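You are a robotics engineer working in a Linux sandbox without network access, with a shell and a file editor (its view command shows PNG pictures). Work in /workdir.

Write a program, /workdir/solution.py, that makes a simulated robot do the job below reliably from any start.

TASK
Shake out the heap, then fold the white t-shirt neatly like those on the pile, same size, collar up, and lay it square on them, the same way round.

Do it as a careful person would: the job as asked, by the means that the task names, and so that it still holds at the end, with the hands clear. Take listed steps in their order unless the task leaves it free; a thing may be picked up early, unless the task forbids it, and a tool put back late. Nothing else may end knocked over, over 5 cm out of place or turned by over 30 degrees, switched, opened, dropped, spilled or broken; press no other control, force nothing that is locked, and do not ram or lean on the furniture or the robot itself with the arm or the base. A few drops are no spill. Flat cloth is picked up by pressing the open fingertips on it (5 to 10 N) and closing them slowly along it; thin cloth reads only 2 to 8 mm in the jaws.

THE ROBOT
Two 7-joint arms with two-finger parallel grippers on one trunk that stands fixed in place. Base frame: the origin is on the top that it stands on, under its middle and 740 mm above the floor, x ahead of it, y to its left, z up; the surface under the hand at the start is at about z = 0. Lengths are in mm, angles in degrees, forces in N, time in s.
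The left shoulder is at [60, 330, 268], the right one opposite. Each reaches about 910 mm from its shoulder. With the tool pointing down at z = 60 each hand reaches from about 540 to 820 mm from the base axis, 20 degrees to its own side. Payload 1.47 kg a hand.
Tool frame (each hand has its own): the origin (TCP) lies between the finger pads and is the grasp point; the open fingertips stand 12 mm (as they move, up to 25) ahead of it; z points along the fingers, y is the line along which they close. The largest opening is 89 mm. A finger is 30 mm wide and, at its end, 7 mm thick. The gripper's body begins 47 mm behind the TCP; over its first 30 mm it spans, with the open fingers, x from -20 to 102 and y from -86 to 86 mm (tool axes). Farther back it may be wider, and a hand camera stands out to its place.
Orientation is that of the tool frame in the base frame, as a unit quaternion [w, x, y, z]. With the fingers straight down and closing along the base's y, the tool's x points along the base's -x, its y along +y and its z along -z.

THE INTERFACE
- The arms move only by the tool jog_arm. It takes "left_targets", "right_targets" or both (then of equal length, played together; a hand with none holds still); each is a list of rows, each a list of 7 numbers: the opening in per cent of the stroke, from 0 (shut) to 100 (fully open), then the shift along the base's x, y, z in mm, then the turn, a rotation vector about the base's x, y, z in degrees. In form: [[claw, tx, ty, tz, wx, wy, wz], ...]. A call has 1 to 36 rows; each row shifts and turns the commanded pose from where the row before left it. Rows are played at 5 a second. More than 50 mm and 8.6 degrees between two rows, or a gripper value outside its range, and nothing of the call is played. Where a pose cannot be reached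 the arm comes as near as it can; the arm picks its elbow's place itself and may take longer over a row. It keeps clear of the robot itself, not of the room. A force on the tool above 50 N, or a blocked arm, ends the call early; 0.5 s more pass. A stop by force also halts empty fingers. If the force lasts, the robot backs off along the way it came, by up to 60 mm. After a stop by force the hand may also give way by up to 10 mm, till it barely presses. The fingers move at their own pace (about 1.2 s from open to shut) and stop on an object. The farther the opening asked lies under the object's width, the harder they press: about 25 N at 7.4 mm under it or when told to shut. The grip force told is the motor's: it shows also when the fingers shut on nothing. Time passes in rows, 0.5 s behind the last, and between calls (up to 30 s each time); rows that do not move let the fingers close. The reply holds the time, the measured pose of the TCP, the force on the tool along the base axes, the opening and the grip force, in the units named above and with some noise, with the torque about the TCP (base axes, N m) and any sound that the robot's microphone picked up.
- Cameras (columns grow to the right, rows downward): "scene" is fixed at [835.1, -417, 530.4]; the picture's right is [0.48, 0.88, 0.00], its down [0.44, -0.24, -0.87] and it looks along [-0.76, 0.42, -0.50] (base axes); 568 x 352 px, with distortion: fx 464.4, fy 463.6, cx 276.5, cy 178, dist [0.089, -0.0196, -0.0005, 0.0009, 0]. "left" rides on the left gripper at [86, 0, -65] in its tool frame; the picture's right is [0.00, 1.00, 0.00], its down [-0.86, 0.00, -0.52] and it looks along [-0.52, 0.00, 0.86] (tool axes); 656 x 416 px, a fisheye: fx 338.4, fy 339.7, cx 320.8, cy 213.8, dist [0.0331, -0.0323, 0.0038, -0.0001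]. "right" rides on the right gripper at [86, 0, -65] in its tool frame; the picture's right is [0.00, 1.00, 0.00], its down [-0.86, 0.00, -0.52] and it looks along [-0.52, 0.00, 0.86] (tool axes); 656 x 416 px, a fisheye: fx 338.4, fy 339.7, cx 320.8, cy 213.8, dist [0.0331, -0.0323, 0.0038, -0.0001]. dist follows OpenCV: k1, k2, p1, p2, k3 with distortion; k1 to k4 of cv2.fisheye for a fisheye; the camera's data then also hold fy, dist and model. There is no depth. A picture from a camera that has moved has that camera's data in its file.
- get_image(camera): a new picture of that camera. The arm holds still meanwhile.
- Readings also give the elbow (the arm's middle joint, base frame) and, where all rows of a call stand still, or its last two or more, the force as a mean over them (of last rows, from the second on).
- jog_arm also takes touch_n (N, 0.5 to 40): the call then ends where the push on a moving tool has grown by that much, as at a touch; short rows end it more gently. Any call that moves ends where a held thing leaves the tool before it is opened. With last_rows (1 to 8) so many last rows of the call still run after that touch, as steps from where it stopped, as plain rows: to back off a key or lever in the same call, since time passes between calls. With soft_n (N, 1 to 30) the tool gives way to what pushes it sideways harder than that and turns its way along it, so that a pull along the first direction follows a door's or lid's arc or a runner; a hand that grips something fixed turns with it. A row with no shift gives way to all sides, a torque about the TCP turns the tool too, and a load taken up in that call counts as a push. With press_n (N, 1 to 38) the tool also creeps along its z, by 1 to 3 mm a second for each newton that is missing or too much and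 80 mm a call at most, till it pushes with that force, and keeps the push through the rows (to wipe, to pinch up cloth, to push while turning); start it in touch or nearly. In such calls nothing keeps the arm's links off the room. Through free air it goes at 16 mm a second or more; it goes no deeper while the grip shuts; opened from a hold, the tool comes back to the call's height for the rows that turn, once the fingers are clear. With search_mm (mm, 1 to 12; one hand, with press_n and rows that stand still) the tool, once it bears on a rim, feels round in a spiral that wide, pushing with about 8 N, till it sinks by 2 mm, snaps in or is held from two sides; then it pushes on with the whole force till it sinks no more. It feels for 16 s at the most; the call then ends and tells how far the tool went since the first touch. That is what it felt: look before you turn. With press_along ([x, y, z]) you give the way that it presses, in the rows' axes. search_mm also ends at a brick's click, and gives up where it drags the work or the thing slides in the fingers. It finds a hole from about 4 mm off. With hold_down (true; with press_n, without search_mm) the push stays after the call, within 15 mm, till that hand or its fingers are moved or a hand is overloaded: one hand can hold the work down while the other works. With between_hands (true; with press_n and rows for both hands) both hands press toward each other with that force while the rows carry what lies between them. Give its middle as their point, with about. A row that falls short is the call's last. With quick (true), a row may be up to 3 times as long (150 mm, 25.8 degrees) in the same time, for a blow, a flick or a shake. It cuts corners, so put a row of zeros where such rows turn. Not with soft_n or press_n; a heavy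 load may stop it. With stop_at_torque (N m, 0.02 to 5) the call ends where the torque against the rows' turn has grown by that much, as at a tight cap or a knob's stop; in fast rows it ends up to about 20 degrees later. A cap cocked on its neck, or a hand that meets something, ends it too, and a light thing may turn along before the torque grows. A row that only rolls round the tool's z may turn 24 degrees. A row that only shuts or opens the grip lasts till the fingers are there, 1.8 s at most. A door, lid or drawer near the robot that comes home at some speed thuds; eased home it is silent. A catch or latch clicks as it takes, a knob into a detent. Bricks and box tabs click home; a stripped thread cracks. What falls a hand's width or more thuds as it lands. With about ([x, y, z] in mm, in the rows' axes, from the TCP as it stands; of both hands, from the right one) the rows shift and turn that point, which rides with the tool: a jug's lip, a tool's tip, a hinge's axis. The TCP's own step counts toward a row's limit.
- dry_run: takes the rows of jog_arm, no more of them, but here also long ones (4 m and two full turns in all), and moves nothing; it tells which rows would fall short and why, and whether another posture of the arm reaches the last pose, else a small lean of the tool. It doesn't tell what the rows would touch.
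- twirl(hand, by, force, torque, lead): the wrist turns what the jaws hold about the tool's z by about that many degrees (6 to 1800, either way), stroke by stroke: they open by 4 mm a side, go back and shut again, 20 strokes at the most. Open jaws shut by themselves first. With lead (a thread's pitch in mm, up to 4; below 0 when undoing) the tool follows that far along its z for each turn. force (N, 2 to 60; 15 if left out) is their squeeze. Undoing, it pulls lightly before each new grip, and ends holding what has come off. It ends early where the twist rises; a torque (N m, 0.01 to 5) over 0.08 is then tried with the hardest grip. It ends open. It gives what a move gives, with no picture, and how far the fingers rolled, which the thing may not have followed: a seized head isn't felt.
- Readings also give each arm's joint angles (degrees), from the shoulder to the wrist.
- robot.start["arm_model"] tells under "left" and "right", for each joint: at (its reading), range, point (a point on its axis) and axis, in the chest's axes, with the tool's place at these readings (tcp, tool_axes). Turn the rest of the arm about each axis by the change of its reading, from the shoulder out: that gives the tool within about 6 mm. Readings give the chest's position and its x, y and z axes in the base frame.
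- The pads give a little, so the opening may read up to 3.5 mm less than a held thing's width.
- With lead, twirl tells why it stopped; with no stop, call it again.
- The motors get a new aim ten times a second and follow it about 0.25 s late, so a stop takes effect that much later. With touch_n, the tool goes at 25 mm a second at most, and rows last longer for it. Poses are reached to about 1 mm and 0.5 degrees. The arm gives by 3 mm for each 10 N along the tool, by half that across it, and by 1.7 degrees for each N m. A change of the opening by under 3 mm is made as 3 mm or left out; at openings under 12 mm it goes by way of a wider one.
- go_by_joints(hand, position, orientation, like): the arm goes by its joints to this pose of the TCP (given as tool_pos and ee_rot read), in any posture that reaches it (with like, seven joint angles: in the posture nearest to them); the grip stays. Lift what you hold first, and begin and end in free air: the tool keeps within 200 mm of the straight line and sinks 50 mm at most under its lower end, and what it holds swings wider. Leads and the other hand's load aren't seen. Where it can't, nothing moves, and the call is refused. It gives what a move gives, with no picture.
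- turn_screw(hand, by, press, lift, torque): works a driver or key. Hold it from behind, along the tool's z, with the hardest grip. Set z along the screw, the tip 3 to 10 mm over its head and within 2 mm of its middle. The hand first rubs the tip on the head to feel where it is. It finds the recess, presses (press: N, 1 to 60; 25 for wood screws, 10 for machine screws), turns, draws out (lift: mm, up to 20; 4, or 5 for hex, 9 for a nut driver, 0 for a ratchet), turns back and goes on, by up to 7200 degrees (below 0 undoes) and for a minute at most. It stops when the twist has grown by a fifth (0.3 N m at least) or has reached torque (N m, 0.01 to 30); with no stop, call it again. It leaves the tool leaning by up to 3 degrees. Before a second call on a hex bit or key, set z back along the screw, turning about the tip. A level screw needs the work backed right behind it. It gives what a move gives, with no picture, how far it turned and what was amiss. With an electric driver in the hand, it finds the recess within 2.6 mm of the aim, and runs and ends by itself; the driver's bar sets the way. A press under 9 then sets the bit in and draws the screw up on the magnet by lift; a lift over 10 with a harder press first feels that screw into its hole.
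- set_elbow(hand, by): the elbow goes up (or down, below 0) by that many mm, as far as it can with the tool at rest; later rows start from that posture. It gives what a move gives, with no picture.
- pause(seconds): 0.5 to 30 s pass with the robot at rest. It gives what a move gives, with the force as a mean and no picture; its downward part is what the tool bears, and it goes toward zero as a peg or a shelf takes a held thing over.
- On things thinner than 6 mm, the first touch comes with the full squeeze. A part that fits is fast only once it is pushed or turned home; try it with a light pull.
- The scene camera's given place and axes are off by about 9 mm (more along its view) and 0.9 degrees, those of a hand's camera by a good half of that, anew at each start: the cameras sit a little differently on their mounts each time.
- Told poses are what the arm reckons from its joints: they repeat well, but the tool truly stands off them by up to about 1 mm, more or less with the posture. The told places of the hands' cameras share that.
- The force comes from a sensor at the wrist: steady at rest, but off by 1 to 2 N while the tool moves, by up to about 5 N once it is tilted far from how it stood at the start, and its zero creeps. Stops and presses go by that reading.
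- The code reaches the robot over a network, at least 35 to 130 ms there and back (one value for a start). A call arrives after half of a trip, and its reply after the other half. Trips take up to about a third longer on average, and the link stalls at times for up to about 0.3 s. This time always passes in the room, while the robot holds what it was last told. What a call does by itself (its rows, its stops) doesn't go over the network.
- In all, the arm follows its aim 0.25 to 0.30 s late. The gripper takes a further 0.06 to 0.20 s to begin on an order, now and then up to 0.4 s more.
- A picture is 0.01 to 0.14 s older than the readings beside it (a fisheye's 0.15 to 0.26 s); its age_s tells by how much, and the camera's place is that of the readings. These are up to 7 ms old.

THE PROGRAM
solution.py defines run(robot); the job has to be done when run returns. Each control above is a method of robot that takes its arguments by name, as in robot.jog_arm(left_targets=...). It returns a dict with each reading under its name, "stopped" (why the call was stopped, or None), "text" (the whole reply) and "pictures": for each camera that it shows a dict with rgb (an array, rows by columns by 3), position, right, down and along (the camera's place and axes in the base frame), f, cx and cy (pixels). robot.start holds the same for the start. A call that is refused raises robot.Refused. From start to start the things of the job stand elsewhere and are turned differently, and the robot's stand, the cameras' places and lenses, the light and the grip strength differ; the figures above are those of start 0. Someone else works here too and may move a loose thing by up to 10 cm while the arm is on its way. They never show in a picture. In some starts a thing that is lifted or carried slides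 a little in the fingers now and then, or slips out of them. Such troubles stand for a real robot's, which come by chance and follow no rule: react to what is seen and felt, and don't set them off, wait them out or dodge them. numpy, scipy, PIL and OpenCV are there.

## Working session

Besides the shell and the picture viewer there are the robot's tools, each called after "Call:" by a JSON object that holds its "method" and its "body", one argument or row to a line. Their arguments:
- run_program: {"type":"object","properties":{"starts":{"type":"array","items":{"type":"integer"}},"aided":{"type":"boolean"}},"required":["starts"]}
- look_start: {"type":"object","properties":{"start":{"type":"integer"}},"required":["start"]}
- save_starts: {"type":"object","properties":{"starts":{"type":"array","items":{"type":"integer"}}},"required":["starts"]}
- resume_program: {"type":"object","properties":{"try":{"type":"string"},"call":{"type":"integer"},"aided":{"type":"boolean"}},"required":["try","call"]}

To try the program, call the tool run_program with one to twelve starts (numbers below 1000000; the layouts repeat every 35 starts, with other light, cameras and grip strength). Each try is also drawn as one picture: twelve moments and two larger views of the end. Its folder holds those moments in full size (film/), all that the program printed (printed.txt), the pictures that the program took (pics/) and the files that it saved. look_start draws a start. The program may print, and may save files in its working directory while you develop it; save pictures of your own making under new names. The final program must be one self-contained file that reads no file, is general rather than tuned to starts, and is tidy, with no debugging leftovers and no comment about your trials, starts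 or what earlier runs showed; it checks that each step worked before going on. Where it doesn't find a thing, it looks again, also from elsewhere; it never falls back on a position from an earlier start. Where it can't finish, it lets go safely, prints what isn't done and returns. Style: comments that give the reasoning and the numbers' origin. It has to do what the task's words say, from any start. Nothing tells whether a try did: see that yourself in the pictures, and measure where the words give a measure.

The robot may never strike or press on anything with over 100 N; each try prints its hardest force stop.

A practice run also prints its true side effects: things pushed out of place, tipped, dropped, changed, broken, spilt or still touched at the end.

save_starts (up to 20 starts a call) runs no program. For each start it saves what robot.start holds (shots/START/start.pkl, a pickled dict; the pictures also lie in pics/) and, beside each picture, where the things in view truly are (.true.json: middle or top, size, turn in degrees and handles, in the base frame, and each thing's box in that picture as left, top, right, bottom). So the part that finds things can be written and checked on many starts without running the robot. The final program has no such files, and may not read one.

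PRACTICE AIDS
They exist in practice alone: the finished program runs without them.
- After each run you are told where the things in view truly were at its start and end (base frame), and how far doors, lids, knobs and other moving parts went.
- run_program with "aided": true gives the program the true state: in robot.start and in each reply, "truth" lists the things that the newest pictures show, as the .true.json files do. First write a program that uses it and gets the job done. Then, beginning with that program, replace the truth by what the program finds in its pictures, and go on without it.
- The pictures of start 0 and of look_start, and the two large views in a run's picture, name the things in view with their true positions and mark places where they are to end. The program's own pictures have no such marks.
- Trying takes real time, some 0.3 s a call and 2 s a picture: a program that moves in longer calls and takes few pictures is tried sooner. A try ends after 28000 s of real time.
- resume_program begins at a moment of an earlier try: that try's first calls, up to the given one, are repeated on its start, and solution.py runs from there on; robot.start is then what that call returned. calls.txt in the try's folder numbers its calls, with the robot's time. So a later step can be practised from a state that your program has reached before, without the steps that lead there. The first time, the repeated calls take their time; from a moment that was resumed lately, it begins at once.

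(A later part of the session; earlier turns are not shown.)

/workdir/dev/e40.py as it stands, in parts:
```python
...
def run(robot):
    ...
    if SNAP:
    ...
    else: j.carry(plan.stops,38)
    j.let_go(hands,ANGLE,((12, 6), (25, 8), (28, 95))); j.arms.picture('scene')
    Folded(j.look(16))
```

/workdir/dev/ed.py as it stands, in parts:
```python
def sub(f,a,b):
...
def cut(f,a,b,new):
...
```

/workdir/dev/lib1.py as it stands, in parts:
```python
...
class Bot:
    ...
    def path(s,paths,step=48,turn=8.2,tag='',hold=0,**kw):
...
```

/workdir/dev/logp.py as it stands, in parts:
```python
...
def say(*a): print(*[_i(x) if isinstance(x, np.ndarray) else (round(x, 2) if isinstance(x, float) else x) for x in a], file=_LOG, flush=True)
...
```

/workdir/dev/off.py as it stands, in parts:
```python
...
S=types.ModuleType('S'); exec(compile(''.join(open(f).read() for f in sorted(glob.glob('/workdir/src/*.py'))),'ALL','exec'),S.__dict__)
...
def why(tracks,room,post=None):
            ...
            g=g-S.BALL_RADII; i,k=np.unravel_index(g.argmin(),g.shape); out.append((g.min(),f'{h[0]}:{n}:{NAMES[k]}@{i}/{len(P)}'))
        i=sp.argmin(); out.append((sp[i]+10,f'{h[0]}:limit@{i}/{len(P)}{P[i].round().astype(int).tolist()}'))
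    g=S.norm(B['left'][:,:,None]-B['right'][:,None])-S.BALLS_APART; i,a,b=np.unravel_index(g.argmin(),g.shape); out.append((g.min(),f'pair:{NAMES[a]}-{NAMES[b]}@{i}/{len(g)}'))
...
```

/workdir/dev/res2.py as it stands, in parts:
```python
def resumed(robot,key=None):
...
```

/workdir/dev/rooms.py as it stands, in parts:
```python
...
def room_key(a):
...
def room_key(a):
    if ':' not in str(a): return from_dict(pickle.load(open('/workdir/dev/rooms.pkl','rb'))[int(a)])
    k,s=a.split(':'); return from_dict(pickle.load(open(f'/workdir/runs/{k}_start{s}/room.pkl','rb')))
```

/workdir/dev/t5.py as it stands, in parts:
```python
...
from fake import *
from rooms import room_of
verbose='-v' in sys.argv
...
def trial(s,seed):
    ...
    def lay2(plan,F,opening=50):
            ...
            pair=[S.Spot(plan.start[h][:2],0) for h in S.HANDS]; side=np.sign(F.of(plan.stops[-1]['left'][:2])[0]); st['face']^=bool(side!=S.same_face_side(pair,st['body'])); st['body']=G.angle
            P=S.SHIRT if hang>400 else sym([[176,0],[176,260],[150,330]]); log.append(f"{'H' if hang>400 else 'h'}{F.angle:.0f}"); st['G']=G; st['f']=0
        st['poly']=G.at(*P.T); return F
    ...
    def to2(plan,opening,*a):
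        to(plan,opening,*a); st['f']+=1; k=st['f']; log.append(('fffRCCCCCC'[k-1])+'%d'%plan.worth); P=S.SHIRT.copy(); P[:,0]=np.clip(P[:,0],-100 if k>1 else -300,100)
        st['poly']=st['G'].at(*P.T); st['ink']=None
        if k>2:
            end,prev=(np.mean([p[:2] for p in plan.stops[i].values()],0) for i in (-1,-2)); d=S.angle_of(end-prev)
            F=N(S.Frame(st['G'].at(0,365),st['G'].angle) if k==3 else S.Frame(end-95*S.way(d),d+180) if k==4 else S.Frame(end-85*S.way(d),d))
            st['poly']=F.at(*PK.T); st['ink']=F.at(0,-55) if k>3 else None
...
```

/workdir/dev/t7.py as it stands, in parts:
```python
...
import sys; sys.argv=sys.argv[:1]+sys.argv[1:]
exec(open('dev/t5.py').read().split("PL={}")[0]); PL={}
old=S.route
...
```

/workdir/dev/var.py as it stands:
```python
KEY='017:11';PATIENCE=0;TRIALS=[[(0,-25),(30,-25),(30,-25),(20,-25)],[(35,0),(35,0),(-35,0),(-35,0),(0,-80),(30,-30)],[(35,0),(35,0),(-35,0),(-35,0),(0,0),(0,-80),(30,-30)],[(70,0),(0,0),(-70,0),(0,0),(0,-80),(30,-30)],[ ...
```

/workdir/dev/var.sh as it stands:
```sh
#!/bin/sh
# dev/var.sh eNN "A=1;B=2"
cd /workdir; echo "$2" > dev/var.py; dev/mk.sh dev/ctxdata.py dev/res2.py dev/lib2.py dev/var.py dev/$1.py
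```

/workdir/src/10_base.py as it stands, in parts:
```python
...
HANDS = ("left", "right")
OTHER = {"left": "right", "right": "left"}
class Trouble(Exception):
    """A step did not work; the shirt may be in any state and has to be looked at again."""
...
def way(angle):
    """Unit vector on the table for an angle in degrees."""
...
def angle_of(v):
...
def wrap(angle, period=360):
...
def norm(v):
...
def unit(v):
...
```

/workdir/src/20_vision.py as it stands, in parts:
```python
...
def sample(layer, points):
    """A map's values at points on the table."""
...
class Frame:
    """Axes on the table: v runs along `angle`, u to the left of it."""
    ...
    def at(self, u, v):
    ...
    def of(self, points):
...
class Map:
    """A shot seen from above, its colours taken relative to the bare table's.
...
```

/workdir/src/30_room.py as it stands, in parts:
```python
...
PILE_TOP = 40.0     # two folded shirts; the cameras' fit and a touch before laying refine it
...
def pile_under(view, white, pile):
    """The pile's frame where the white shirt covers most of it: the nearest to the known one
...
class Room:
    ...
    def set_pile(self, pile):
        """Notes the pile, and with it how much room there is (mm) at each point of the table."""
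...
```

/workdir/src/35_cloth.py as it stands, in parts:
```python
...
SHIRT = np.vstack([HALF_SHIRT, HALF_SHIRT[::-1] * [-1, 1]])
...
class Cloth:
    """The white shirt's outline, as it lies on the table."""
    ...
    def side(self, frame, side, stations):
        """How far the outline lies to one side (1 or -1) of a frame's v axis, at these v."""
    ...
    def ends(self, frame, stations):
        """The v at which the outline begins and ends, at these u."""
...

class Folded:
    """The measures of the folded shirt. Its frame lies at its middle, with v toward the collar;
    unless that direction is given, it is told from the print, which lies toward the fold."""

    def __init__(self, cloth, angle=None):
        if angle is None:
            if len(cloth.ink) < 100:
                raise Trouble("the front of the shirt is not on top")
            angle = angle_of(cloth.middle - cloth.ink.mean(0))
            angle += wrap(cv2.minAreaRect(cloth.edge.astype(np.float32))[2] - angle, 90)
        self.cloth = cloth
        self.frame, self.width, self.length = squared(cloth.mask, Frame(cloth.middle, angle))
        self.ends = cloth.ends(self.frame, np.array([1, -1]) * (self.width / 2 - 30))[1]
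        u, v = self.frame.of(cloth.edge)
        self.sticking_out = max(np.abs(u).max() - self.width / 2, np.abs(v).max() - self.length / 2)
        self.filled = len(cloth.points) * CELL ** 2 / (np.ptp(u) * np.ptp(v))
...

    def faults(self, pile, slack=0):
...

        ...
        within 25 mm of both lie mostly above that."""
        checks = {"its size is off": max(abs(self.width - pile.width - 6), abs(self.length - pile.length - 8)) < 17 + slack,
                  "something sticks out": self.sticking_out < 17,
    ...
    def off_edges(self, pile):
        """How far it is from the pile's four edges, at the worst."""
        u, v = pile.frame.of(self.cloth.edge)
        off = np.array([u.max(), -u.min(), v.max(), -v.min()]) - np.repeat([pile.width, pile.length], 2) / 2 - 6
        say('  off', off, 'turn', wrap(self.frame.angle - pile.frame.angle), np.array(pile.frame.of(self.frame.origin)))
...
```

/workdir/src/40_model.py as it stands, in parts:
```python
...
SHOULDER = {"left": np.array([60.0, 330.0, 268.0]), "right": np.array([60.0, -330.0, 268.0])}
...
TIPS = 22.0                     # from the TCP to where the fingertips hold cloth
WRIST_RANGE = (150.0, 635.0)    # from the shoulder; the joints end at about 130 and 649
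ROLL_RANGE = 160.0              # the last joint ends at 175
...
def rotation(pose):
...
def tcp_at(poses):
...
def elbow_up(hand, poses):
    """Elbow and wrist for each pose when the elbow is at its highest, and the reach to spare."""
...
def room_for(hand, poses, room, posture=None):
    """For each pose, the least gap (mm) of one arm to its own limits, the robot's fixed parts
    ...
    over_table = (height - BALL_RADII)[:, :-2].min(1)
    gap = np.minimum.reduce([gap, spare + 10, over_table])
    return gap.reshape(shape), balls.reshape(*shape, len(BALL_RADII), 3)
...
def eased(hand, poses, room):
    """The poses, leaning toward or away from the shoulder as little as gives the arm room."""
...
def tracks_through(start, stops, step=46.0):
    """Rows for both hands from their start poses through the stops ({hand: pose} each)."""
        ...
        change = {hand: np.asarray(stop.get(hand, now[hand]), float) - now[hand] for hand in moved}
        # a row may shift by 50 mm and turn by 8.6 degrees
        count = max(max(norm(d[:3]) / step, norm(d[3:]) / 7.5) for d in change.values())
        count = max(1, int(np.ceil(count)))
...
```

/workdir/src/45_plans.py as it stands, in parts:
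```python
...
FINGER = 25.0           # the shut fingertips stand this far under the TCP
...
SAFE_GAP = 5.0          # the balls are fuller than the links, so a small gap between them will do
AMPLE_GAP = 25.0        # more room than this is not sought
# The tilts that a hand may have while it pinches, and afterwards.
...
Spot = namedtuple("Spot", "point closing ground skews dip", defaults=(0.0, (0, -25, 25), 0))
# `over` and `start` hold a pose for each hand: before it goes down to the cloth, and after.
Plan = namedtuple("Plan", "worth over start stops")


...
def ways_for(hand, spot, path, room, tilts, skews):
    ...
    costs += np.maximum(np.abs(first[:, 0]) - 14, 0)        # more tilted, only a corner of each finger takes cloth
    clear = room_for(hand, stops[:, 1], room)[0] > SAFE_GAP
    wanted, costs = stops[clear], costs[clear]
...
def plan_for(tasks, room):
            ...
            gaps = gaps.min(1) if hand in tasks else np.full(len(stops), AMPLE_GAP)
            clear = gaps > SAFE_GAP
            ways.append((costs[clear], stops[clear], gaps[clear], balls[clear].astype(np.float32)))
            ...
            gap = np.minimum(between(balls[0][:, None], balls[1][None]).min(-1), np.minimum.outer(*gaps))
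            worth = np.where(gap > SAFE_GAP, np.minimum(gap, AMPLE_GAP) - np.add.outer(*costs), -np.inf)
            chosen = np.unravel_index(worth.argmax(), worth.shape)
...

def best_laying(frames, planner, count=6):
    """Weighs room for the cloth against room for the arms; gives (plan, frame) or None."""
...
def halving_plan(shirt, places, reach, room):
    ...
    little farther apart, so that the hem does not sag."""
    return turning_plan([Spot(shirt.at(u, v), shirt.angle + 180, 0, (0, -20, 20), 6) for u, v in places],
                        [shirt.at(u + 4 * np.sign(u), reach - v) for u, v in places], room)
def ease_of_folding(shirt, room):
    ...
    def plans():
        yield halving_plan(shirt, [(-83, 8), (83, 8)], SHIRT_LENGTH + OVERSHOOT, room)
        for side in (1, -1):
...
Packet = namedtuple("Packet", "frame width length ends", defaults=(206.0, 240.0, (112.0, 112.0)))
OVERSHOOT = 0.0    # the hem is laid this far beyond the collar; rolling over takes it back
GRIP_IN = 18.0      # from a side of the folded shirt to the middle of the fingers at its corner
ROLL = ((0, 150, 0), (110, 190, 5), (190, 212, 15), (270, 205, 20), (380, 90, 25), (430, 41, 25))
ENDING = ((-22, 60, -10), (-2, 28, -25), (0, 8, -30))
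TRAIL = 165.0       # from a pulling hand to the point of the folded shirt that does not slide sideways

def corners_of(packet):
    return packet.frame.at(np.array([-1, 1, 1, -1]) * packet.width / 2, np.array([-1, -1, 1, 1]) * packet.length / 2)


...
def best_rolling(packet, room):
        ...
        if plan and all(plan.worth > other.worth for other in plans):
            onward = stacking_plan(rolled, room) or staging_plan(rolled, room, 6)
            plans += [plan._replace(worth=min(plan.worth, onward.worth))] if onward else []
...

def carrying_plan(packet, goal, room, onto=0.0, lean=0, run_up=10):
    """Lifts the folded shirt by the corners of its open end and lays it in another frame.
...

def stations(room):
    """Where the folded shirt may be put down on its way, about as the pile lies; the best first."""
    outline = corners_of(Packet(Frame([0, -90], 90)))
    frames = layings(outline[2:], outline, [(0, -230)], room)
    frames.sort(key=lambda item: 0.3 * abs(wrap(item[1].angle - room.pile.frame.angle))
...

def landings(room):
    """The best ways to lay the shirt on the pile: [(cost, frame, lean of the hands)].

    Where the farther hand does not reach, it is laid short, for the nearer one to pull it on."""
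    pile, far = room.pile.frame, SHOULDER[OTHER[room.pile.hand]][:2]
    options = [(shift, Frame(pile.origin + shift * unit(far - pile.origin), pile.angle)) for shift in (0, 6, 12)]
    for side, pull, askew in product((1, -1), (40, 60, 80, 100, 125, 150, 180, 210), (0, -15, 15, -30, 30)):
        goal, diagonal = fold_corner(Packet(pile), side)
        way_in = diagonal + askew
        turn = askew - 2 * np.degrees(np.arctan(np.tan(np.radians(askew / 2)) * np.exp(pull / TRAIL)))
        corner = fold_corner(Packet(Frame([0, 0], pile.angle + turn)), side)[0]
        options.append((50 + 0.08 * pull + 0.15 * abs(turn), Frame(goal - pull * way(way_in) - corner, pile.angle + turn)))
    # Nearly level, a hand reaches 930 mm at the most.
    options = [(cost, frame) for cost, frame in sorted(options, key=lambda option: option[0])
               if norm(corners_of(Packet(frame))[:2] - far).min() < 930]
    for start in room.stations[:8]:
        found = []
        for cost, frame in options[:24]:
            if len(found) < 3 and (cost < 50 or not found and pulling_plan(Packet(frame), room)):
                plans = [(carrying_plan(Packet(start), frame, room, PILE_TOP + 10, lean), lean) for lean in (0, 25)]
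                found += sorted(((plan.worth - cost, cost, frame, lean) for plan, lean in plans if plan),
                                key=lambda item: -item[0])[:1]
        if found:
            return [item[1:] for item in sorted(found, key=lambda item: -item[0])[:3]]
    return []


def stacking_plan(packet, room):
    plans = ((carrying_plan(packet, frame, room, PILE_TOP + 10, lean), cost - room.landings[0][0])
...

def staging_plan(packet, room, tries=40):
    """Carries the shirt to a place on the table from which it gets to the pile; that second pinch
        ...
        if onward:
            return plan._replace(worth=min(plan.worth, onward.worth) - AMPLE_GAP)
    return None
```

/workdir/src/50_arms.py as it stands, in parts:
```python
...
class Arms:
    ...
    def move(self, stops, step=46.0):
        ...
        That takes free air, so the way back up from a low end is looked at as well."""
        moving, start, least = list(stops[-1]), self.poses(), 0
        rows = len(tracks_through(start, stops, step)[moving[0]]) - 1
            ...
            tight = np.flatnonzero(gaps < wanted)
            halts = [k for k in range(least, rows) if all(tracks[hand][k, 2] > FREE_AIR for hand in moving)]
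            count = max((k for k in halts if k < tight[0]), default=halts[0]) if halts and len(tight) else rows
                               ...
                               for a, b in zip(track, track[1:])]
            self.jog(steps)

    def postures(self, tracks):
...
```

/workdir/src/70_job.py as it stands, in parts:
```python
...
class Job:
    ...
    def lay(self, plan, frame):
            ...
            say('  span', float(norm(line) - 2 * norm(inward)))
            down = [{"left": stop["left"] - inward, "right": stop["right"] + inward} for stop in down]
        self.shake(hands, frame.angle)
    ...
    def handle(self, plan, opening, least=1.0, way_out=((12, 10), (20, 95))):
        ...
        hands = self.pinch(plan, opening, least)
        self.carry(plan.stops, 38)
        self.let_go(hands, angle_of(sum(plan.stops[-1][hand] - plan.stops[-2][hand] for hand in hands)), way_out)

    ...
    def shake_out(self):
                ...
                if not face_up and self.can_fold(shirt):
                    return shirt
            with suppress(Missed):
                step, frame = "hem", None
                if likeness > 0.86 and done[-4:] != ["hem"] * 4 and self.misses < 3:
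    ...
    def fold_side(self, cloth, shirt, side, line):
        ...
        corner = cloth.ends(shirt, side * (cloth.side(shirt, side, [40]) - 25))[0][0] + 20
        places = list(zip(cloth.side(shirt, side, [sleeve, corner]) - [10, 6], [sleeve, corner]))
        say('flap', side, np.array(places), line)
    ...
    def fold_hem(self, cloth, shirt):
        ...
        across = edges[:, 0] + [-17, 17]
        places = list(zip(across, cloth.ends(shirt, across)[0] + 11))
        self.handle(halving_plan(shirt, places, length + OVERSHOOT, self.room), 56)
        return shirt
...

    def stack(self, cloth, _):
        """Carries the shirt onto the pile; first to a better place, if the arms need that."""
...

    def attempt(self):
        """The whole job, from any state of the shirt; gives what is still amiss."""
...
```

View /workdir/out/a.png

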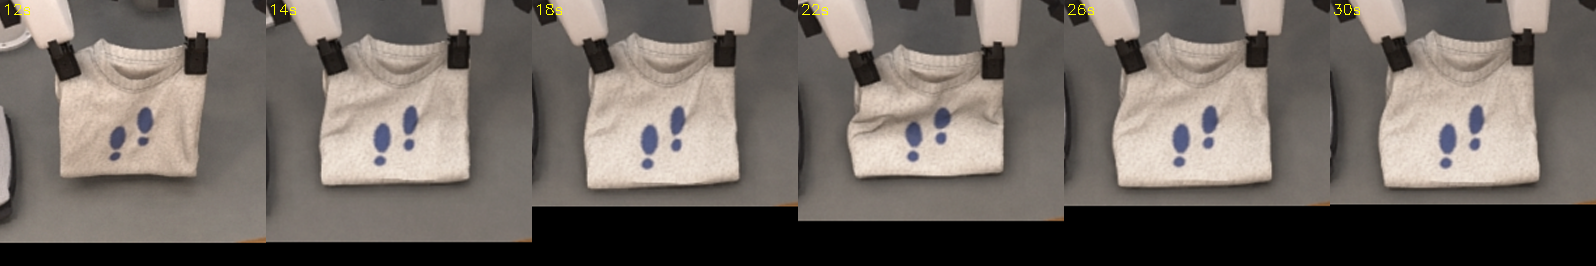

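```bash
cd /workdir; rm -rf old/src_060; cp -r src old/src_060; cat dev/ed.py; cat > /tmp/p1.py <<'E'
import sys; sys.path.insert(0,'/workdir/dev')
from ed import *
# ---- plans
sub(P,'''# `over` and `start` hold a pose for each hand: before it goes down to the cloth, and after.
Plan = namedtuple("Plan", "worth over start stops")''','''# `over` and `start` hold a pose for each hand: before it goes down to the cloth, and after.
# `swung` tells that the stops include a swing, which has to be played in time.
Plan = namedtuple("Plan", "worth over start stops swung", defaults=(False,))''')
sub(P,"OVERSHOOT = 0.0    #","OVERSHOOT = 6.0     #")
cut(P,"ENDING = (","\n\ndef corners_of",'''# Hanging, the folded shirt curves so that its fold lands 40 mm beyond the hands. These strokes,
# one a row, match its period of 0.8 s and swing the fold out to 100 mm.
UNSWUNG, SWING = 40, (35, 70, 35, 0)
''')
cut(P,"def carrying_plan(","def stations(",'''def carrying_plan(packet, goal, room, onto=0.0, throw=15, lean=0):
    """Lifts the folded shirt by the corners of its open end and lays it in another frame.

    So both ends of each folded-in side are held, and it hangs as a closed pouch. The outer
    fingers dip to the table, or they would pass over the lowest layers. The hands stay `throw`
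    short of where the fold is to lie, and `lean` ahead there."""
    frame, half = packet.frame, packet.width / 2 - GRIP_IN
    points = frame.at([half, -half], np.array(packet.ends) - 20)
    ground = PILE_TOP * (sample(room.off_pile, points).min() < 10)
    spots = [Spot(point, frame.angle, ground + 6, (0, -10, 10), 4 if ground else 12) for point in points]
    hang = packet.length / 2 + np.mean(packet.ends) - 20 - 28       # closing takes in 28 mm more
    span, top = norm(points[0] - points[1]) + 2, hang + 40
    # (distance from the fold, height, lean). Going down, the hands keep the shirt taut, and at
    # last they tip back, so that the collar does not curl under.
    laying = [(throw, top, lean), *((throw + stroke, top, lean) for stroke in SWING if throw > UNSWUNG),
              (max(throw, 0.37 * hang), hang - 40, 0.7 * lean), (max(throw + 30, 0.68 * hang), hang - 70, 0.3 * lean),
              (hang - 22, 60, -10), (hang - 2, 28, -25), (hang, 8, -30)]
    laying = [(goal.at(0, out - packet.length / 2), 1, onto + FINGER + height, span, tipped, 1)
              for out, height, tipped in laying]
    begin, high = points.mean(0) - 15 * frame.along, max(ground, onto) + FINGER + top - 20
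    stages = [(begin, 0, high, span, 0, 1), ((begin + laying[0][0]) / 2, 0.5, high, span, lean / 2, 1), *laying]
    askew = Frame(goal.origin, goal.angle + angle_of(points[0] - points[1]) - frame.angle - 90)    # as the corners are
    plan = best_of(two_handed(spots[::side], askew, side, stages, room) for side in (1, -1))
    return plan and plan._replace(swung=throw > UNSWUNG)


''')
cut(P,"def landings(","def staging_plan(",'''def landings(room):
    """The best ways to lay the shirt on the pile: [(cost, frame, throw, lean)].

    Where the farther hand barely reaches, the shirt is swung out and laid a little nearer to it."""
    pile, far = room.pile.frame, SHOULDER[OTHER[room.pile.hand]][:2]
    options = [(1.5 * shift + cost + lean / 10, Frame(pile.origin + shift * unit(far - pile.origin), pile.angle), throw, lean)
               for shift, (throw, cost), lean in product((0, 6, 12), ((15, 0), (38, 4), (65, 10), (90, 16), (110, 26)), (0, 25))]
    # Nearly level, a hand reaches 920 mm at the most.
    options = [(cost, frame, throw, lean) for cost, frame, throw, lean in sorted(options, key=lambda option: option[0])
               if norm(frame.at([-85, 85], throw - 118) - far).min() < 920]
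    for start in room.stations[:8]:
        found = []
        for option in options:
            if all(option[0] < AMPLE_GAP - 20 - worth for worth, _ in found) or len(found) < 3:
                plan = carrying_plan(Packet(start), option[1], room, PILE_TOP + 10, *option[2:])
                found += [(plan.worth - option[0], option)] if plan else []
        if found:
            return [option for _, option in sorted(found, key=lambda item: -item[0])[:3]]
    return []


def stacking_plan(packet, room):
    plans = ((carrying_plan(packet, frame, room, PILE_TOP + 10, *manner), cost - room.landings[0][0])
             for cost, frame, *manner in room.landings)
    return best_of(plan and plan._replace(worth=plan.worth - cost) for plan, cost in plans)


''')
sub(P,"[(0, -230)], room)","[(0, -200)], room)")
E
python3 /tmp/p1.py; cat > dev/t19.py <<'E'
import sys,time; sys.path.insert(0,'/workdir/dev')
from rooms import *
for s in sys.argv[1:]:
    room=room_key(s); t=time.time(); room.stations=S.stations(room); L=S.landings(room); room.landings=L
    p=L and S.best_of(S.stacking_plan(S.Packet(f),room) for f in room.stations[:4])
    far=S.OTHER[room.pile.hand]
    print(s,[(round(S.norm(f.origin-room.pile.frame.origin)),t,l) for c,f,t,l in L],p and (round(p.worth),[np.round(p.stops[k][far][4:]).astype(int).tolist() for k in (2,-4,-1)]),round(time.time()-t),flush=True)
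E
export OMP_NUM_THREADS=1 OPENBLAS_NUM_THREADS=1; (python3 dev/t19.py 23 33 4 17 19 9 0 > /tmp/a.txt &  python3 dev/t19.py 3 13 6 27 28 30 22 10 11 32 > /tmp/b.txt; wait); cat /tmp/a.txt /tmp/b.txt
```

```text
def sub(f,a,b):
    f='/workdir/src/'+f; s=open(f).read(); assert s.count(a)==1,(f,s.count(a),a); open(f,'w').write(s.replace(a,b))
def cut(f,a,b,new):
    f='/workdir/src/'+f; s=open(f).read(); i=s.index(a); k=s.index(b,i) if b else len(s); open(f,'w').write(s[:i]+new+s[k:])
B,V,R,C,M,P,A,J,U='10_base.py 20_vision.py 30_room.py 35_cloth.py 40_model.py 45_plans.py 50_arms.py 70_job.py 80_run.py'.split()
23 [] [] 6
33 [(6, 90, 0), (12, 90, 0), (6, 110, 0)] (-20, [[40, -48], [33, -38], [3, -51]]) 3
4 [(6, 90, 0), (12, 65, 0), (12, 90, 0)] (-12, [[32, -49], [28, -44], [-5, -48]]) 3
17 [(0, 65, 0), (6, 15, 0), (6, 65, 0)] (-11, [[37, -40], [32, -37], [0, -39]]) 2
19 [(0, 38, 0), (6, 38, 0), (12, 15, 0)] (-16, [[38, -43], [26, -29], [-3, -34]]) 5
9 [(0, 15, 0), (0, 38, 0), (6, 15, 0)] (-8, [[38, -42], [26, -29], [-2, -29]]) 3
0 [(0, 15, 0), (6, 15, 0), (0, 65, 0)] (-7, [[38, -39], [28, -31], [-4, -35]]) 4
3 [(0, 15, 0), (0, 38, 0), (6, 15, 0)] (-6, [[36, -37], [24, -23], [-4, -23]]) 2
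13 [(0, 15, 0), (0, 38, 0), (0, 65, 0)] (-8, [[42, -38], [28, -25], [-1, -32]]) 2
6 [(0, 38, 25), (0, 15, 25), (0, 38, 0)] (9, [[-24, 33], [-13, 15], [14, -8]]) 2
27 [(0, 15, 25), (0, 38, 25), (0, 38, 0)] (0, [[-4, 32], [-5, 20], [16, -2]]) 2
28 [(0, 15, 25), (0, 38, 0), (0, 15, 0)] (4, [[-4, 27], [-6, 15], [15, -3]]) 2
30 [(0, 15, 25), (0, 38, 0), (0, 15, 0)] (3, [[-24, 38], [-12, 20], [17, -2]]) 2
22 [(0, 15, 0), (0, 38, 0), (0, 15, 25)] (3, [[12, -1], [9, 4], [-18, -3]]) 1
10 [(0, 15, 0), (0, 38, 0), (0, 15, 25)] (6, [[21, -10], [16, -6], [-14, -13]]) 1
11 [(0, 15, 0), (0, 38, 0), (0, 15, 25)] (2, [[25, -21], [17, -12], [-13, -15]]) 1
32 [(0, 15, 0), (0, 38, 0), (6, 15, 0)] (0, [[28, -37], [15, -17], [-12, -14]]) 1
```

```bash
cd /workdir; cat > /tmp/p2.py <<'E'
import sys; sys.path.insert(0,'/workdir/dev')
from ed import *
sub(P,"throw=15, lean=0):","throw=15):")
sub(P,"short of where the fold is to lie, and `lean` ahead there.","short of where the fold is to lie.")
sub(P,"[(throw, top, lean), *((throw + stroke, top, lean) for","[(throw, top, 0), *((throw + stroke, top, 0) for")
sub(P,"0.7 * lean)","0)"); sub(P,"0.3 * lean)","0)"); sub(P,"span, lean / 2, 1)","span, 0, 1)")
sub(P,"[(cost, frame, throw, lean)].","[(cost, frame, throw)].")
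sub(P,"cost + lean / 10, Frame(pile.origin + shift * unit(far - pile.origin), pile.angle), throw, lean)","cost, Frame(pile.origin + shift * unit(far - pile.origin), pile.angle), throw)")
sub(P,"for shift, (throw, cost), lean in product((0, 6, 12), ((15, 0), (38, 4), (65, 10), (90, 16), (110, 26)), (0, 25))]","for shift, (throw, cost) in product((0, 6, 12), ((15, 0), (38, 4), (65, 10), (90, 16), (110, 26)))]")
sub(P,"[(cost, frame, throw, lean) for cost, frame, throw, lean in sorted","[(cost, frame, throw) for cost, frame, throw in sorted")
sub(P,"PILE_TOP + 10, *option[2:])","PILE_TOP + 10, option[2])")
sub(P,"PILE_TOP + 10, *manner), cost - room.landings[0][0])\n             for cost, frame, *manner in","PILE_TOP + 10, throw), cost - room.landings[0][0])\n             for cost, frame, throw in")
E
python3 /tmp/p2.py; sed -i 's/,t,l) for c,f,t,l in L/,t) for c,f,t in L/' dev/t19.py; cat >> dev/rooms.py <<'E'
def explain(f,room):
    g=S.SAFE_GAP; S.SAFE_GAP=-45
    try: p=f()
    finally: S.SAFE_GAP=g
    if not p: return 'none'
    T=S.tracks_through(p.over,[p.start,*p.stops]); return round(p.worth),why(T,room)
E
cat > /tmp/t.py <<'E'
import sys; sys.path.insert(0,'/workdir/dev')
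from rooms import *
for s in (23,33,4,19):
  room=room_key(s); room.stations=S.stations(room); pile=room.pile.frame; far=S.SHOULDER['left'][:2]
  for shift,throw in ((0,90),(12,90),(12,110),(12,130),(18,110)):
    F=S.Frame(pile.origin+shift*S.unit(far-pile.origin),pile.angle)
    print(s,shift,throw,explain(lambda:S.carrying_plan(S.Packet(room.stations[0]),F,room,50,throw),room))
E
export OMP_NUM_THREADS=1 OPENBLAS_NUM_THREADS=1; python3 /tmp/t.py
```

```text
23 0 90 (-36, ['-18 l:limit@22/39[517, -437, 296, 264, 38, -47]', '-7 r:room:elb@12/39'])
23 12 90 (-28, ['-2 l:limit@23/37[523, -462, 299, 254, 39, -50]', '-2 r:room:elb@13/37', '1 pair:b+-cam@15/37'])
23 12 110 (-22, ['1 r:room:elb@12/36', '2 pair:b+-cam@15/36', '4 l:limit@29/36[503, -460, 219, 254, 35, -45]'])
23 12 130 (-20, ['-3 r:room:elb@12/35', '0 l:limit@28/35[483, -458, 219, 264, 32, -38]', '5 pair:b+-cam@15/35'])
23 18 110 (-19, ['2 r:room:elb@12/35', '2 pair:b+-cam@15/35', '4 l:limit@22/35[500, -454, 299, 254, 35, -45]'])
33 0 90 (-19, ['2 l:limit@36/38[408, -481, 103, 102, 6, -47]'])
33 12 90 (-12, [])
33 12 110 (-11, [])
33 12 130 (-11, [])
33 18 110 (-9, [])
4 0 90 (-19, ['2 l:limit@37/38[301, -513, 83, 95, -5, -48]'])
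4 12 90 (-14, [])
4 12 110 (-24, ['-1 l:other:wr@24/36', '5 r:room:elb@13/36'])
4 12 130 (-32, ['-10 l:other:wr@24/36', '-9 r:limit@2/36[270, -89, 48, 90, 12, 0]', '5 l:limit@3/36[272, 81, 86, 90, 12, -14]'])
4 18 110 (-22, ['0 l:other:wr@24/36', '5 r:room:elb@13/36'])
19 0 90 (-17, ['-1 r:room:elb@11/35', '4 pair:cam-b-@8/35'])
19 12 90 (-14, ['-0 r:room:elb@11/35', '2 pair:b--cam@8/35', '3 l:limit@2/35[302, 81, 48, 270, 12, 0]'])
19 12 110 (-17, ['-1 pair:b+-cam@9/34', '-1 r:room:elb@12/34', '3 l:limit@2/34[302, 81, 48, 270, 12, 0]'])
19 12 130 (-11, ['2 pair:b--cam@8/34', '3 r:room:elb@11/34', '3 l:limit@2/34[302, 81, 48, 270, 12, 0]'])
19 18 110 (-17, ['-5 r:room:elb@12/34', '4 pair:cam-b-@8/34'])
```

```bash
cd /workdir; cat > /tmp/p3.py <<'E'
import sys; sys.path.insert(0,'/workdir/dev')
from ed import *
sub(P,"AMPLE_GAP = 25.0 ","LEAST_GAP = -3.0        # and where there is no other way, they may overlap by this much\nAMPLE_GAP = 25.0 ")
sub(P,"clear = room_for(hand, stops[:, 1], room)[0] > SAFE_GAP","clear = room_for(hand, stops[:, 1], room)[0] > LEAST_GAP")
sub(P,"clear = gaps > SAFE_GAP","clear = gaps > LEAST_GAP")
sub(P,"worth = np.where(gap > SAFE_GAP, np.minimum(gap, AMPLE_GAP) - np.add.outer(*costs), -np.inf)",
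"worth = np.interp(gap, [LEAST_GAP, SAFE_GAP, AMPLE_GAP], [-20, SAFE_GAP, AMPLE_GAP], -np.inf) - np.add.outer(*costs)")
sub(M,"[gap, spare + 10, over_table]","[gap, spare + 7, over_table]")
sub(M,"WRIST_RANGE = (150.0, 635.0)","WRIST_RANGE = (148.0, 636.0)")
sub(P,'''    stages = [(begin, 0, high, span, 0, 1), ((begin + laying[0][0]) / 2, 0.5, high, span, 0, 1), *laying]
''','''    # The way bows out round the nearer shoulder; close to that, its elbow would go far back.
    shoulder = SHOULDER[room.pile.hand][:2]
    (near, first), (far, last) = ((norm(end - shoulder), angle_of(end - shoulder)) for end in (begin, laying[0][0]))
    stages = [(shoulder + (near + share * (far - near)) * way(first + share * (last - first)), share, high, span, 0, 1)
              for share in (0, 1 / 3, 2 / 3)] + laying
''')
sub(P,"swung=throw > UNSWUNG)","swing=len(SWING) + 2 if throw > UNSWUNG else 0)")
sub(P,'''# `swung` tells that the stops include a swing, which has to be played in time.
Plan = namedtuple("Plan", "worth over start stops swung", defaults=(False,))''','''# `swing` is the number of stops, from the fifth on, that have to be played in one row each.
Plan = namedtuple("Plan", "worth over start stops swing", defaults=(0,))''')
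# ---- quick moves
sub(M,"count = max(max(norm(d[:3]) / step, norm(d[3:]) / 7.5) for d in change.values())","count = max(max(norm(d[:3]) / step, norm(d[3:]) / (7.5 if step < 50 else 24)) for d in change.values())")
sub(M,"# a row may shift by 50 mm and turn by 8.6 degrees","# a row may shift by 50 mm and turn by 8.6 degrees, a quick one by three times that")
sub(A,"halts = [k for k in range(least, rows) if all(tracks[hand][k, 2] > FREE_AIR for hand in moving)]","halts = [k for k in range(least, 1 if quick else rows) if all(tracks[hand][k, 2] > FREE_AIR for hand in moving)]")
sub(A,"moving, start, least = list(stops[-1]), self.poses(), 0","moving, start, least, quick = list(stops[-1]), self.poses(), 0, step > 50")
sub(A,"            self.jog(steps)\n","            self.jog(steps, quick=quick)\n")
# ---- job
sub(J,'''down = [{"left": stop["left"] - inward, "right": stop["right"] + inward} for stop in down]''',
'''down = [{hand: eased(hand, stop[hand] + side * inward, self.room) for hand, side in zip(HANDS, (-1, 1))}
                    for stop in down]''')
sub(J,'''        self.carry(plan.stops, 38)
''','''        if plan.swing:
            self.carry(plan.stops[:4], 38)
            self.carry(plan.stops[4:4 + plan.swing], 140)
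        self.carry(plan.stops[4 + plan.swing if plan.swing else 0:], 38)
''')
sub(J,"angle_of(sum(plan.stops[-1][hand] - plan.stops[-2][hand] for hand in hands))","angle_of(sum(plan.stops[-1][hand] - plan.stops[-3][hand] for hand in hands))")
E
python3 /tmp/p3.py; sed -i 's/g=S.SAFE_GAP; S.SAFE_GAP=-45/g=S.LEAST_GAP; S.LEAST_GAP=-45/; s/finally: S.SAFE_GAP=g/finally: S.LEAST_GAP=g/' dev/rooms.py; sed -i 's/sp\[i\]+10/sp[i]+7/' dev/off.py;  sed -i 's/for k in (2,-4,-1)/for k in (3,-4,-1)/' dev/t19.py; export OMP_NUM_THREADS=1 OPENBLAS_NUM_THREADS=1; (python3 dev/t19.py 23 33 4 17 19 9 0 > /tmp/a.txt &  python3 dev/t19.py 3 13 6 27 28 30 22 10 11 32 > /tmp/b.txt; wait); cat /tmp/a.txt /tmp/b.txt; tail -5 runs/057_start33/calls.txt; grep -n "pic\|folded" runs/057_start33/log.txt | cut -c1-170
```

```text
23 [(12, 110), (6, 110)] (-27, [[38, -50], [31, -40], [5, -49]]) 2
33 [(0, 90), (6, 65), (6, 90)] (-30, [[41, -50], [33, -40], [4, -53]]) 3
4 [(6, 38), (0, 65), (6, 90)] (-26, [[37, -53], [28, -44], [-5, -48]]) 3
17 [(0, 38), (0, 65), (0, 90)] (-13, [[42, -45], [29, -31], [0, -39]]) 2
19 [(0, 38), (0, 65), (0, 15)] (-15, [[38, -43], [26, -29], [-3, -34]]) 2
9 [(0, 38), (0, 65), (6, 38)] (-6, [[38, -42], [26, -29], [-2, -29]]) 2
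0 [(0, 15), (0, 38), (6, 15)] (-6, [[38, -39], [28, -31], [-4, -35]]) 2
3 [(0, 15), (0, 38), (0, 65)] (-8, [[36, -37], [24, -23], [-4, -23]]) 2
13 [(0, 15), (0, 38), (0, 65)] (-10, [[42, -38], [28, -25], [-1, -32]]) 2
6 [(0, 65), (0, 38), (0, 15)] (4, [[-4, 22], [-6, 10], [16, -7]]) 2
27 [(0, 38), (0, 15), (6, 15)] (3, [[-4, 32], [-5, 20], [16, -2]]) 2
28 [(0, 15), (0, 38), (6, 15)] (1, [[-3, 33], [-6, 15], [15, -3]]) 2
30 [(0, 38), (0, 15), (6, 15)] (1, [[-5, 26], [-7, 14], [17, -2]]) 2
22 [(0, 15), (0, 38), (6, 15)] (3, [[12, -1], [12, -1], [-18, -3]]) 1
10 [(0, 15), (0, 38), (6, 15)] (4, [[21, -10], [16, -6], [-14, -13]]) 2
11 [(0, 15), (0, 38), (6, 15)] (1, [[29, -24], [17, -10], [-11, -18]]) 1
32 [(0, 15), (0, 38), (6, 15)] (-2, [[29, -35], [16, -15], [-9, -17]]) 1
161 340.9 s get_image
162 343.0 s go_by_joints
163 346.0 s go_by_joints
164 347.9 s jog_arm
165 348.0 s get_image
2:1 t=305 pic right own [511,174,31] [443,235,8] [356,107,10] [432,49,12] neck [452,151,2] top 40.0
3:  folded [424,81] 64.56 203.0 233.0 ends [142,119] out 28.23 fill 0.89 ink 0  widths [203,204,203,203,205,205,204,198,200]
13:10 t=323 pic scene own [500,151,2] [418,185,3] [331,60,12] [408,3,13] neck [429,105,2] top 79.0
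15:12 t=325 pic scene own [389,-62,2] [313,-34,2] [234,-145,37] [315,-194,48] neck [322,-114,2] top 154.0
17:14 t=327 pic scene own [388,-61,2] [314,-33,2] [266,-77,72] [359,-106,75] neck [323,-115,2] top 192.0
19:16 t=329 pic scene own [387,-54,2] [316,-31,1] [302,-3,90] [393,-36,95] neck [345,-70,11] top 213.0
21:18 t=330 pic scene own [409,-6,2] [338,21,1] [333,63,84] [424,29,87] neck [369,-16,14] top 206.0
25:22 t=336 pic scene own [411,-6,1] [337,21,1] [359,119,9] [448,85,11] neck [378,6,24] top 91.0
27:24 t=337 pic scene own [418,-14,4] [341,14,4] [370,135,10] [461,103,11] neck [399,31,13] top 42.0
30:27 t=341 pic scene own [418,-15,3] [341,14,4] [370,134,9] [461,102,11] neck [398,31,12] top 34.0
34:31 t=348 pic right own [418,-15,3] [341,14,4] [370,134,9] [461,102,11] neck [398,31,12] top 34.0
35:  folded [438,108] -117.12 203.0 236.0 ends [110,129] out 12.28 fill 0.89 ink 330 [1,-51] widths [195,192,195,201,204,205,205,205,203]
```

```bash
cd /workdir; cat > /tmp/p4.py <<'E'
import sys; sys.path.insert(0,'/workdir/dev')
from ed import *
cut(C,'''class Folded:''','''        self.cloth = cloth
        self.frame''','''class Folded:
    """The measures of the folded shirt, whose collar is expected to point about along `angle`.

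    Its frame lies at its middle, with v toward the collar."""

    def __init__(self, cloth, angle):
        angle += wrap(cv2.minAreaRect(cloth.edge.astype(np.float32))[2] - angle, 90)
''')
sub(C,'''        u, v = self.frame.of(cloth.edge)
        self.sticking_out''','''        if np.isnan(self.ends).any():
            raise Trouble("the shirt has lost its shape")
        u, v = self.frame.of(cloth.edge)
        self.sticking_out''')
sub(C,'''        checks = {"its size is off": max(abs(self.width - pile.width - 6), abs(self.length - pile.length - 8)) < 17 + slack,''',
'''        if len(self.cloth.ink) < 100:
            raise Trouble("the front of the shirt is not on top")
        checks = {"its size is off": max(abs(self.width - pile.width - 6), abs(self.length - pile.length - 6)) < 20 + slack,''')
sub(C,"np.repeat([pile.width, pile.length], 2) / 2 - 6","np.repeat([pile.width + 12, pile.length + 18], 2) / 2")
sub(P,"Spot(shirt.at(u, v), shirt.angle + 180, 0, (0, -20, 20), 6)","Spot(shirt.at(u, v), shirt.angle + 180, 0, (0, -20, 20), 10)")
sub(P,"OVERSHOOT = 6.0 ","OVERSHOOT = 2.0 ")
sub(P,"[(-83, 8), (83, 8)]","[(-83, 17), (83, 17)]")
sub(J,"cloth.ends(shirt, across)[0] + 11))","cloth.ends(shirt, across)[0] + 17))")
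sub(J,"length + OVERSHOOT, self.room), 56)","length + OVERSHOOT, self.room), 66, 3.3)")
sub(J,'''((12, 6), (25, 8), (28, 95)))
''','''((12, 6), (25, 8), (28, 95)))
        return Frame(folded.frame.origin, folded.frame.angle + 180)
''')
cut(J,"    def stack(self","    def attempt(",'''    def stack(self, cloth, shirt):
        """Carries the shirt onto the pile; first to a better place, if the arms need that."""
        for may_stage in (True, True, False):
            folded = Folded(cloth, shirt.angle)
            self.insist(folded.faults(self.room.pile, 6))
            folded.ends -= 7 * self.misses      # the hem lies hidden, farther in
            self.note_pile(self.look_at_pile())
            self.plan_ahead()
            direct = stacking_plan(folded, self.room)
            staged, station = staging_plan(folded, self.room) if may_stage else (None, None)
            plan = best_of([direct, staged])
            say('stack', direct and float(direct.worth), plan and float(plan.worth))
            self.carry_folded(plan)
            if plan is direct:
                return
            cloth, shirt.angle = self.look(16), station.angle

    def square_up(self):
        """Looks at the shirt on the pile and lays it anew if it is off; gives what is still amiss."""
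        pile = self.room.pile
        for tries_left in (2, 1, 0):
            shot = self.look_at_pile()
            under, cloth = (Cloth(Map(shot, PILE_TOP + rise, self.room.table), self.room, True) for rise in (0, 14))
            frame = pile_under(under.view, under.mask, pile)
            if frame is not pile.frame:
                say('pile was', pile.frame.origin, pile.frame.angle, 'now', frame.origin, frame.angle)
                pile.frame, self.room.landings = frame, None
                self.room.set_pile(pile)
            folded = Folded(cloth, pile.frame.angle)
            faults, off = folded.faults(pile), folded.off_edges(pile)
            if not tries_left or off < 21:
                break
            self.plan_ahead()
            plan = stacking_plan(folded, self.room)
            if not plan:
                break
            with suppress(Missed):
                self.carry_folded(plan)
        return faults + ["it does not lie square on the pile"] * int(off > 23)

''')
sub(P,"onward = stacking_plan(rolled, room) or staging_plan(rolled, room, 6)","onward = stacking_plan(rolled, room) or staging_plan(rolled, room, 6)[0]")
sub(P,'''            return plan._replace(worth=min(plan.worth, onward.worth) - AMPLE_GAP)
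    return None''','''            return plan._replace(worth=min(plan.worth, onward.worth) - AMPLE_GAP), frame
    return None, None''')
cut(J,"        places = list(zip(cloth.side(shirt, side, [sleeve, corner])","        return shirt\n\n    def fold_first",'''        tip, edge = cloth.side(shirt, side, [sleeve, corner]) - [10, 6]
        say('flap', side, np.array([tip, sleeve, edge, corner]), line)
        # Closing the fingers draws the whole shirt toward them, by 7 mm at the sleeve and 16 at the hem.
        # Where the hands have no room at the very tips, they take the cloth farther in.
        plans = ((flap_plan(shirt, side, [(min(tip, most), sleeve), (edge, corner + up)], line + np.array([7, 16]),
                            self.room), cost) for most, up, cost in ((250, 0, 0), (210, 0, 15), (190, 25, 25)))
        self.handle(best_of(costing(plan, cost) for plan, cost in plans), 50)
''')
sub(P,'''def best_laying(''','''def costing(plan, cost):
    return plan and plan._replace(worth=plan.worth - cost)


def best_laying(''')
cut(P,"def stacking_plan(","def staging_plan(",'''def stacking_plan(packet, room):
    return best_of(costing(carrying_plan(packet, frame, room, PILE_TOP + 10, throw), cost - room.landings[0][0])
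                   for cost, frame, throw in room.landings)


''')
E
python3 /tmp/p4.py; cat > dev/e44.py <<'E'
@guarded
def run(robot):
    j,key=resumed(robot,KEY)
    j.persist(j.stack,Frame(*SHIRT0),16); j.arms.picture('scene')
    shot=j.look_at_pile(); f=Folded(Cloth(Map(shot, PILE_TOP + 14, j.room.table), j.room, True),j.room.pile.frame.angle); f.off_edges(j.room.pile); say(TRUTH['white'],TRUTH['grey'])
    # true reach
    h='left'; j.arms.travel({h:np.array([560.,0,300,145,35,-25]),'right':rests('right',j.room)[0]})
    for lean,z in ((65,300),(55,90)):
      for r in range(880,945,5):
        g=np.array([*(SHOULDER[h][:2]+r*way(-40)),z,140,*(lean*way(-40))]); a=j.arms.pose(h)
        rep=robot.dry_run(left_targets=[[50.,*map(float,tcp_at(g)-tcp_at(a)),*map(float,(rotation(g)*rotation(a).inv()).as_rotvec(degrees=True))]])
        say(lean,r,float(norm(elbow_up(h,g[None])[1][0]-SHOULDER[h])),rep['text'][:110].replace('\n',' '))
E
dev/var.sh e44 "KEY='056:33';PATIENCE=0;SHIRT0=([438,108],243)"; export OMP_NUM_THREADS=1 OPENBLAS_NUM_THREADS=1; cat > /tmp/t.py <<'E'
import sys; sys.path.insert(0,'/workdir/dev')
from rooms import *
room=room_key('056:33'); room.stations=S.stations(room); room.landings=S.landings(room); print([(round(c),t) for c,f,t in room.landings])
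P=S.Packet(S.Frame([438,108],243),203,236,(110,129)); p=S.stacking_plan(P,room); print(p and (p.worth,p.swing)); q=S.staging_plan(P,room)[0]; print(q and q.worth)
for s in [p.start]+p.stops: print({h:np.round(v).astype(int).tolist() for h,v in s.items()})
E
python3 /tmp/t.py
```

```text
[(16, 90), (19, 65), (25, 90)]
(np.float64(-25.709030257161455), 6)
-55.542466710253095
{'left': [314, 49, 48, 153, 5, 11], 'right': [472, -10, 48, 163, 4, 11]}
{'left': [320, 63, 284, 153, 5, 11], 'right': [479, 3, 284, 163, 4, 11]}
{'left': [453, -85, 284, 136, 8, 9], 'right': [587, -189, 284, 146, 7, 10]}
{'left': [512, -273, 284, 119, 25, -13], 'right': [610, -412, 284, 129, 9, 7]}
{'left': [487, -466, 304, 102, 40, -50], 'right': [540, -628, 304, 112, 11, 4]}
{'left': [453, -473, 304, 102, 35, -46], 'right': [506, -635, 304, 112, 11, 4]}
{'left': [419, -480, 304, 102, 34, -47], 'right': [471, -642, 304, 112, 11, 4]}
{'left': [453, -473, 304, 102, 35, -46], 'right': [506, -635, 304, 112, 11, 4]}
{'left': [487, -466, 304, 102, 40, -50], 'right': [540, -628, 304, 112, 11, 4]}
{'left': [487, -466, 224, 102, 37, -45], 'right': [540, -628, 224, 112, 11, 4]}
{'left': [449, -474, 194, 102, 33, -41], 'right': [502, -636, 194, 112, 11, 4]}
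{'left': [411, -482, 135, 102, 21, -45], 'right': [464, -643, 135, 112, 2, 1]}
{'left': [392, -486, 103, 102, 6, -50], 'right': [444, -647, 103, 112, -13, -3]}
{'left': [390, -486, 83, 102, 1, -51], 'right': [442, -648, 83, 112, -17, -5]}
```

```bash
cd /workdir; python3 - <<'E'
s=open('dev/t5.py').read()
s=s.replace("from rooms import room_of","from rooms import room_key as room_of")
s=s.replace("P=S.SHIRT if hang>400 else","SH=S.SHIRT.copy(); SH[[2,3,8,9],0]*=np.repeat(rng.uniform(.85,1.13,2),2); st['SH']=SH; P=SH if hang>400 else")
s=s.replace("P=S.SHIRT.copy(); P[:,0]=np.clip","P=st['SH'].copy(); P[:,0]=np.clip")
s=s.replace("for i in (-1,-2))","for i in (-1,-3))").replace("S.Frame(end-85*S.way(d),d))","S.Frame(end-60*S.way(d),d))")
s=s.replace("+'%d'%plan.worth)","+'%d'%plan.worth+'s'*bool(plan.swing))")
open('dev/t5.py','w').write(s)
E
export OMP_NUM_THREADS=1 OPENBLAS_NUM_THREADS=1; timeout 400 python3 dev/t5.py 22:0 2>&1 | tail -5 | cut -c1-250
```

```text
22 0 D X S H270 f-10 f18 f5 R-4 C7 OK | sim 231 cpu 48 seats 6 trips 39 worst 2
```

```bash
cd /workdir; export OMP_NUM_THREADS=1 OPENBLAS_NUM_THREADS=1; (nohup python3 dev/t5.py 6:0:1:2 27:0:1 28:0:1 30:0:1 22:1:2 4:0:1 23:0:1 33:0 1:0 15:0 > out/t5a.txt 2>&1 &); (nohup python3 dev/t5.py 0:0 2:0 3:0 5:0 7:0 8:0 9:0 10:0 11:0 12:0 13:0 14:0 16:0 17:0 18:0 19:0 20:0 21:0 24:0 25:0 26:0 29:0 31:0 32:0 34:0 > out/t5b.txt 2>&1 &)
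```

```text
(no output)
```

Call:
{"method": "resume_program", "body": {
  "try": "057_start33",
  "call": 165,
  "aided": true
}}

```text
start 33: the program ran to its end; ended at 404 s after 49 calls; force stops 0; side effects: none; picture: runs/061_start33/film.png
truly, at the start (base frame, mm): white t-shirt middle [418.0, -172.0, 37.0], its own corners (two of the hem, then the upper outer ends) [[498.0, -176.0, 1.0], [418.0, -195.0, 1.0], [400.0, -71.0, 1.0], [476.0, -243.0, 3.0]], the middle of its top edge [334.0, -112.0, 2.0], 16% lying open; folded grey t-shirt middle [477.0, -551.0, 31.0], turned 103.0 degrees; folded black t-shirt middle [475.0, -550.0, 10.0], turned 100.0 degrees
truly, at the end (base frame, mm): white t-shirt middle [480.0, -567.0, 57.0], its own corners (two of the hem, then the upper outer ends) [[342.0, -617.0, 50.0], [331.0, -532.0, 52.0], [465.0, -483.0, 52.0], [491.0, -588.0, 51.0]], the middle of its top edge [441.0, -603.0, 75.0], 28% lying open
```

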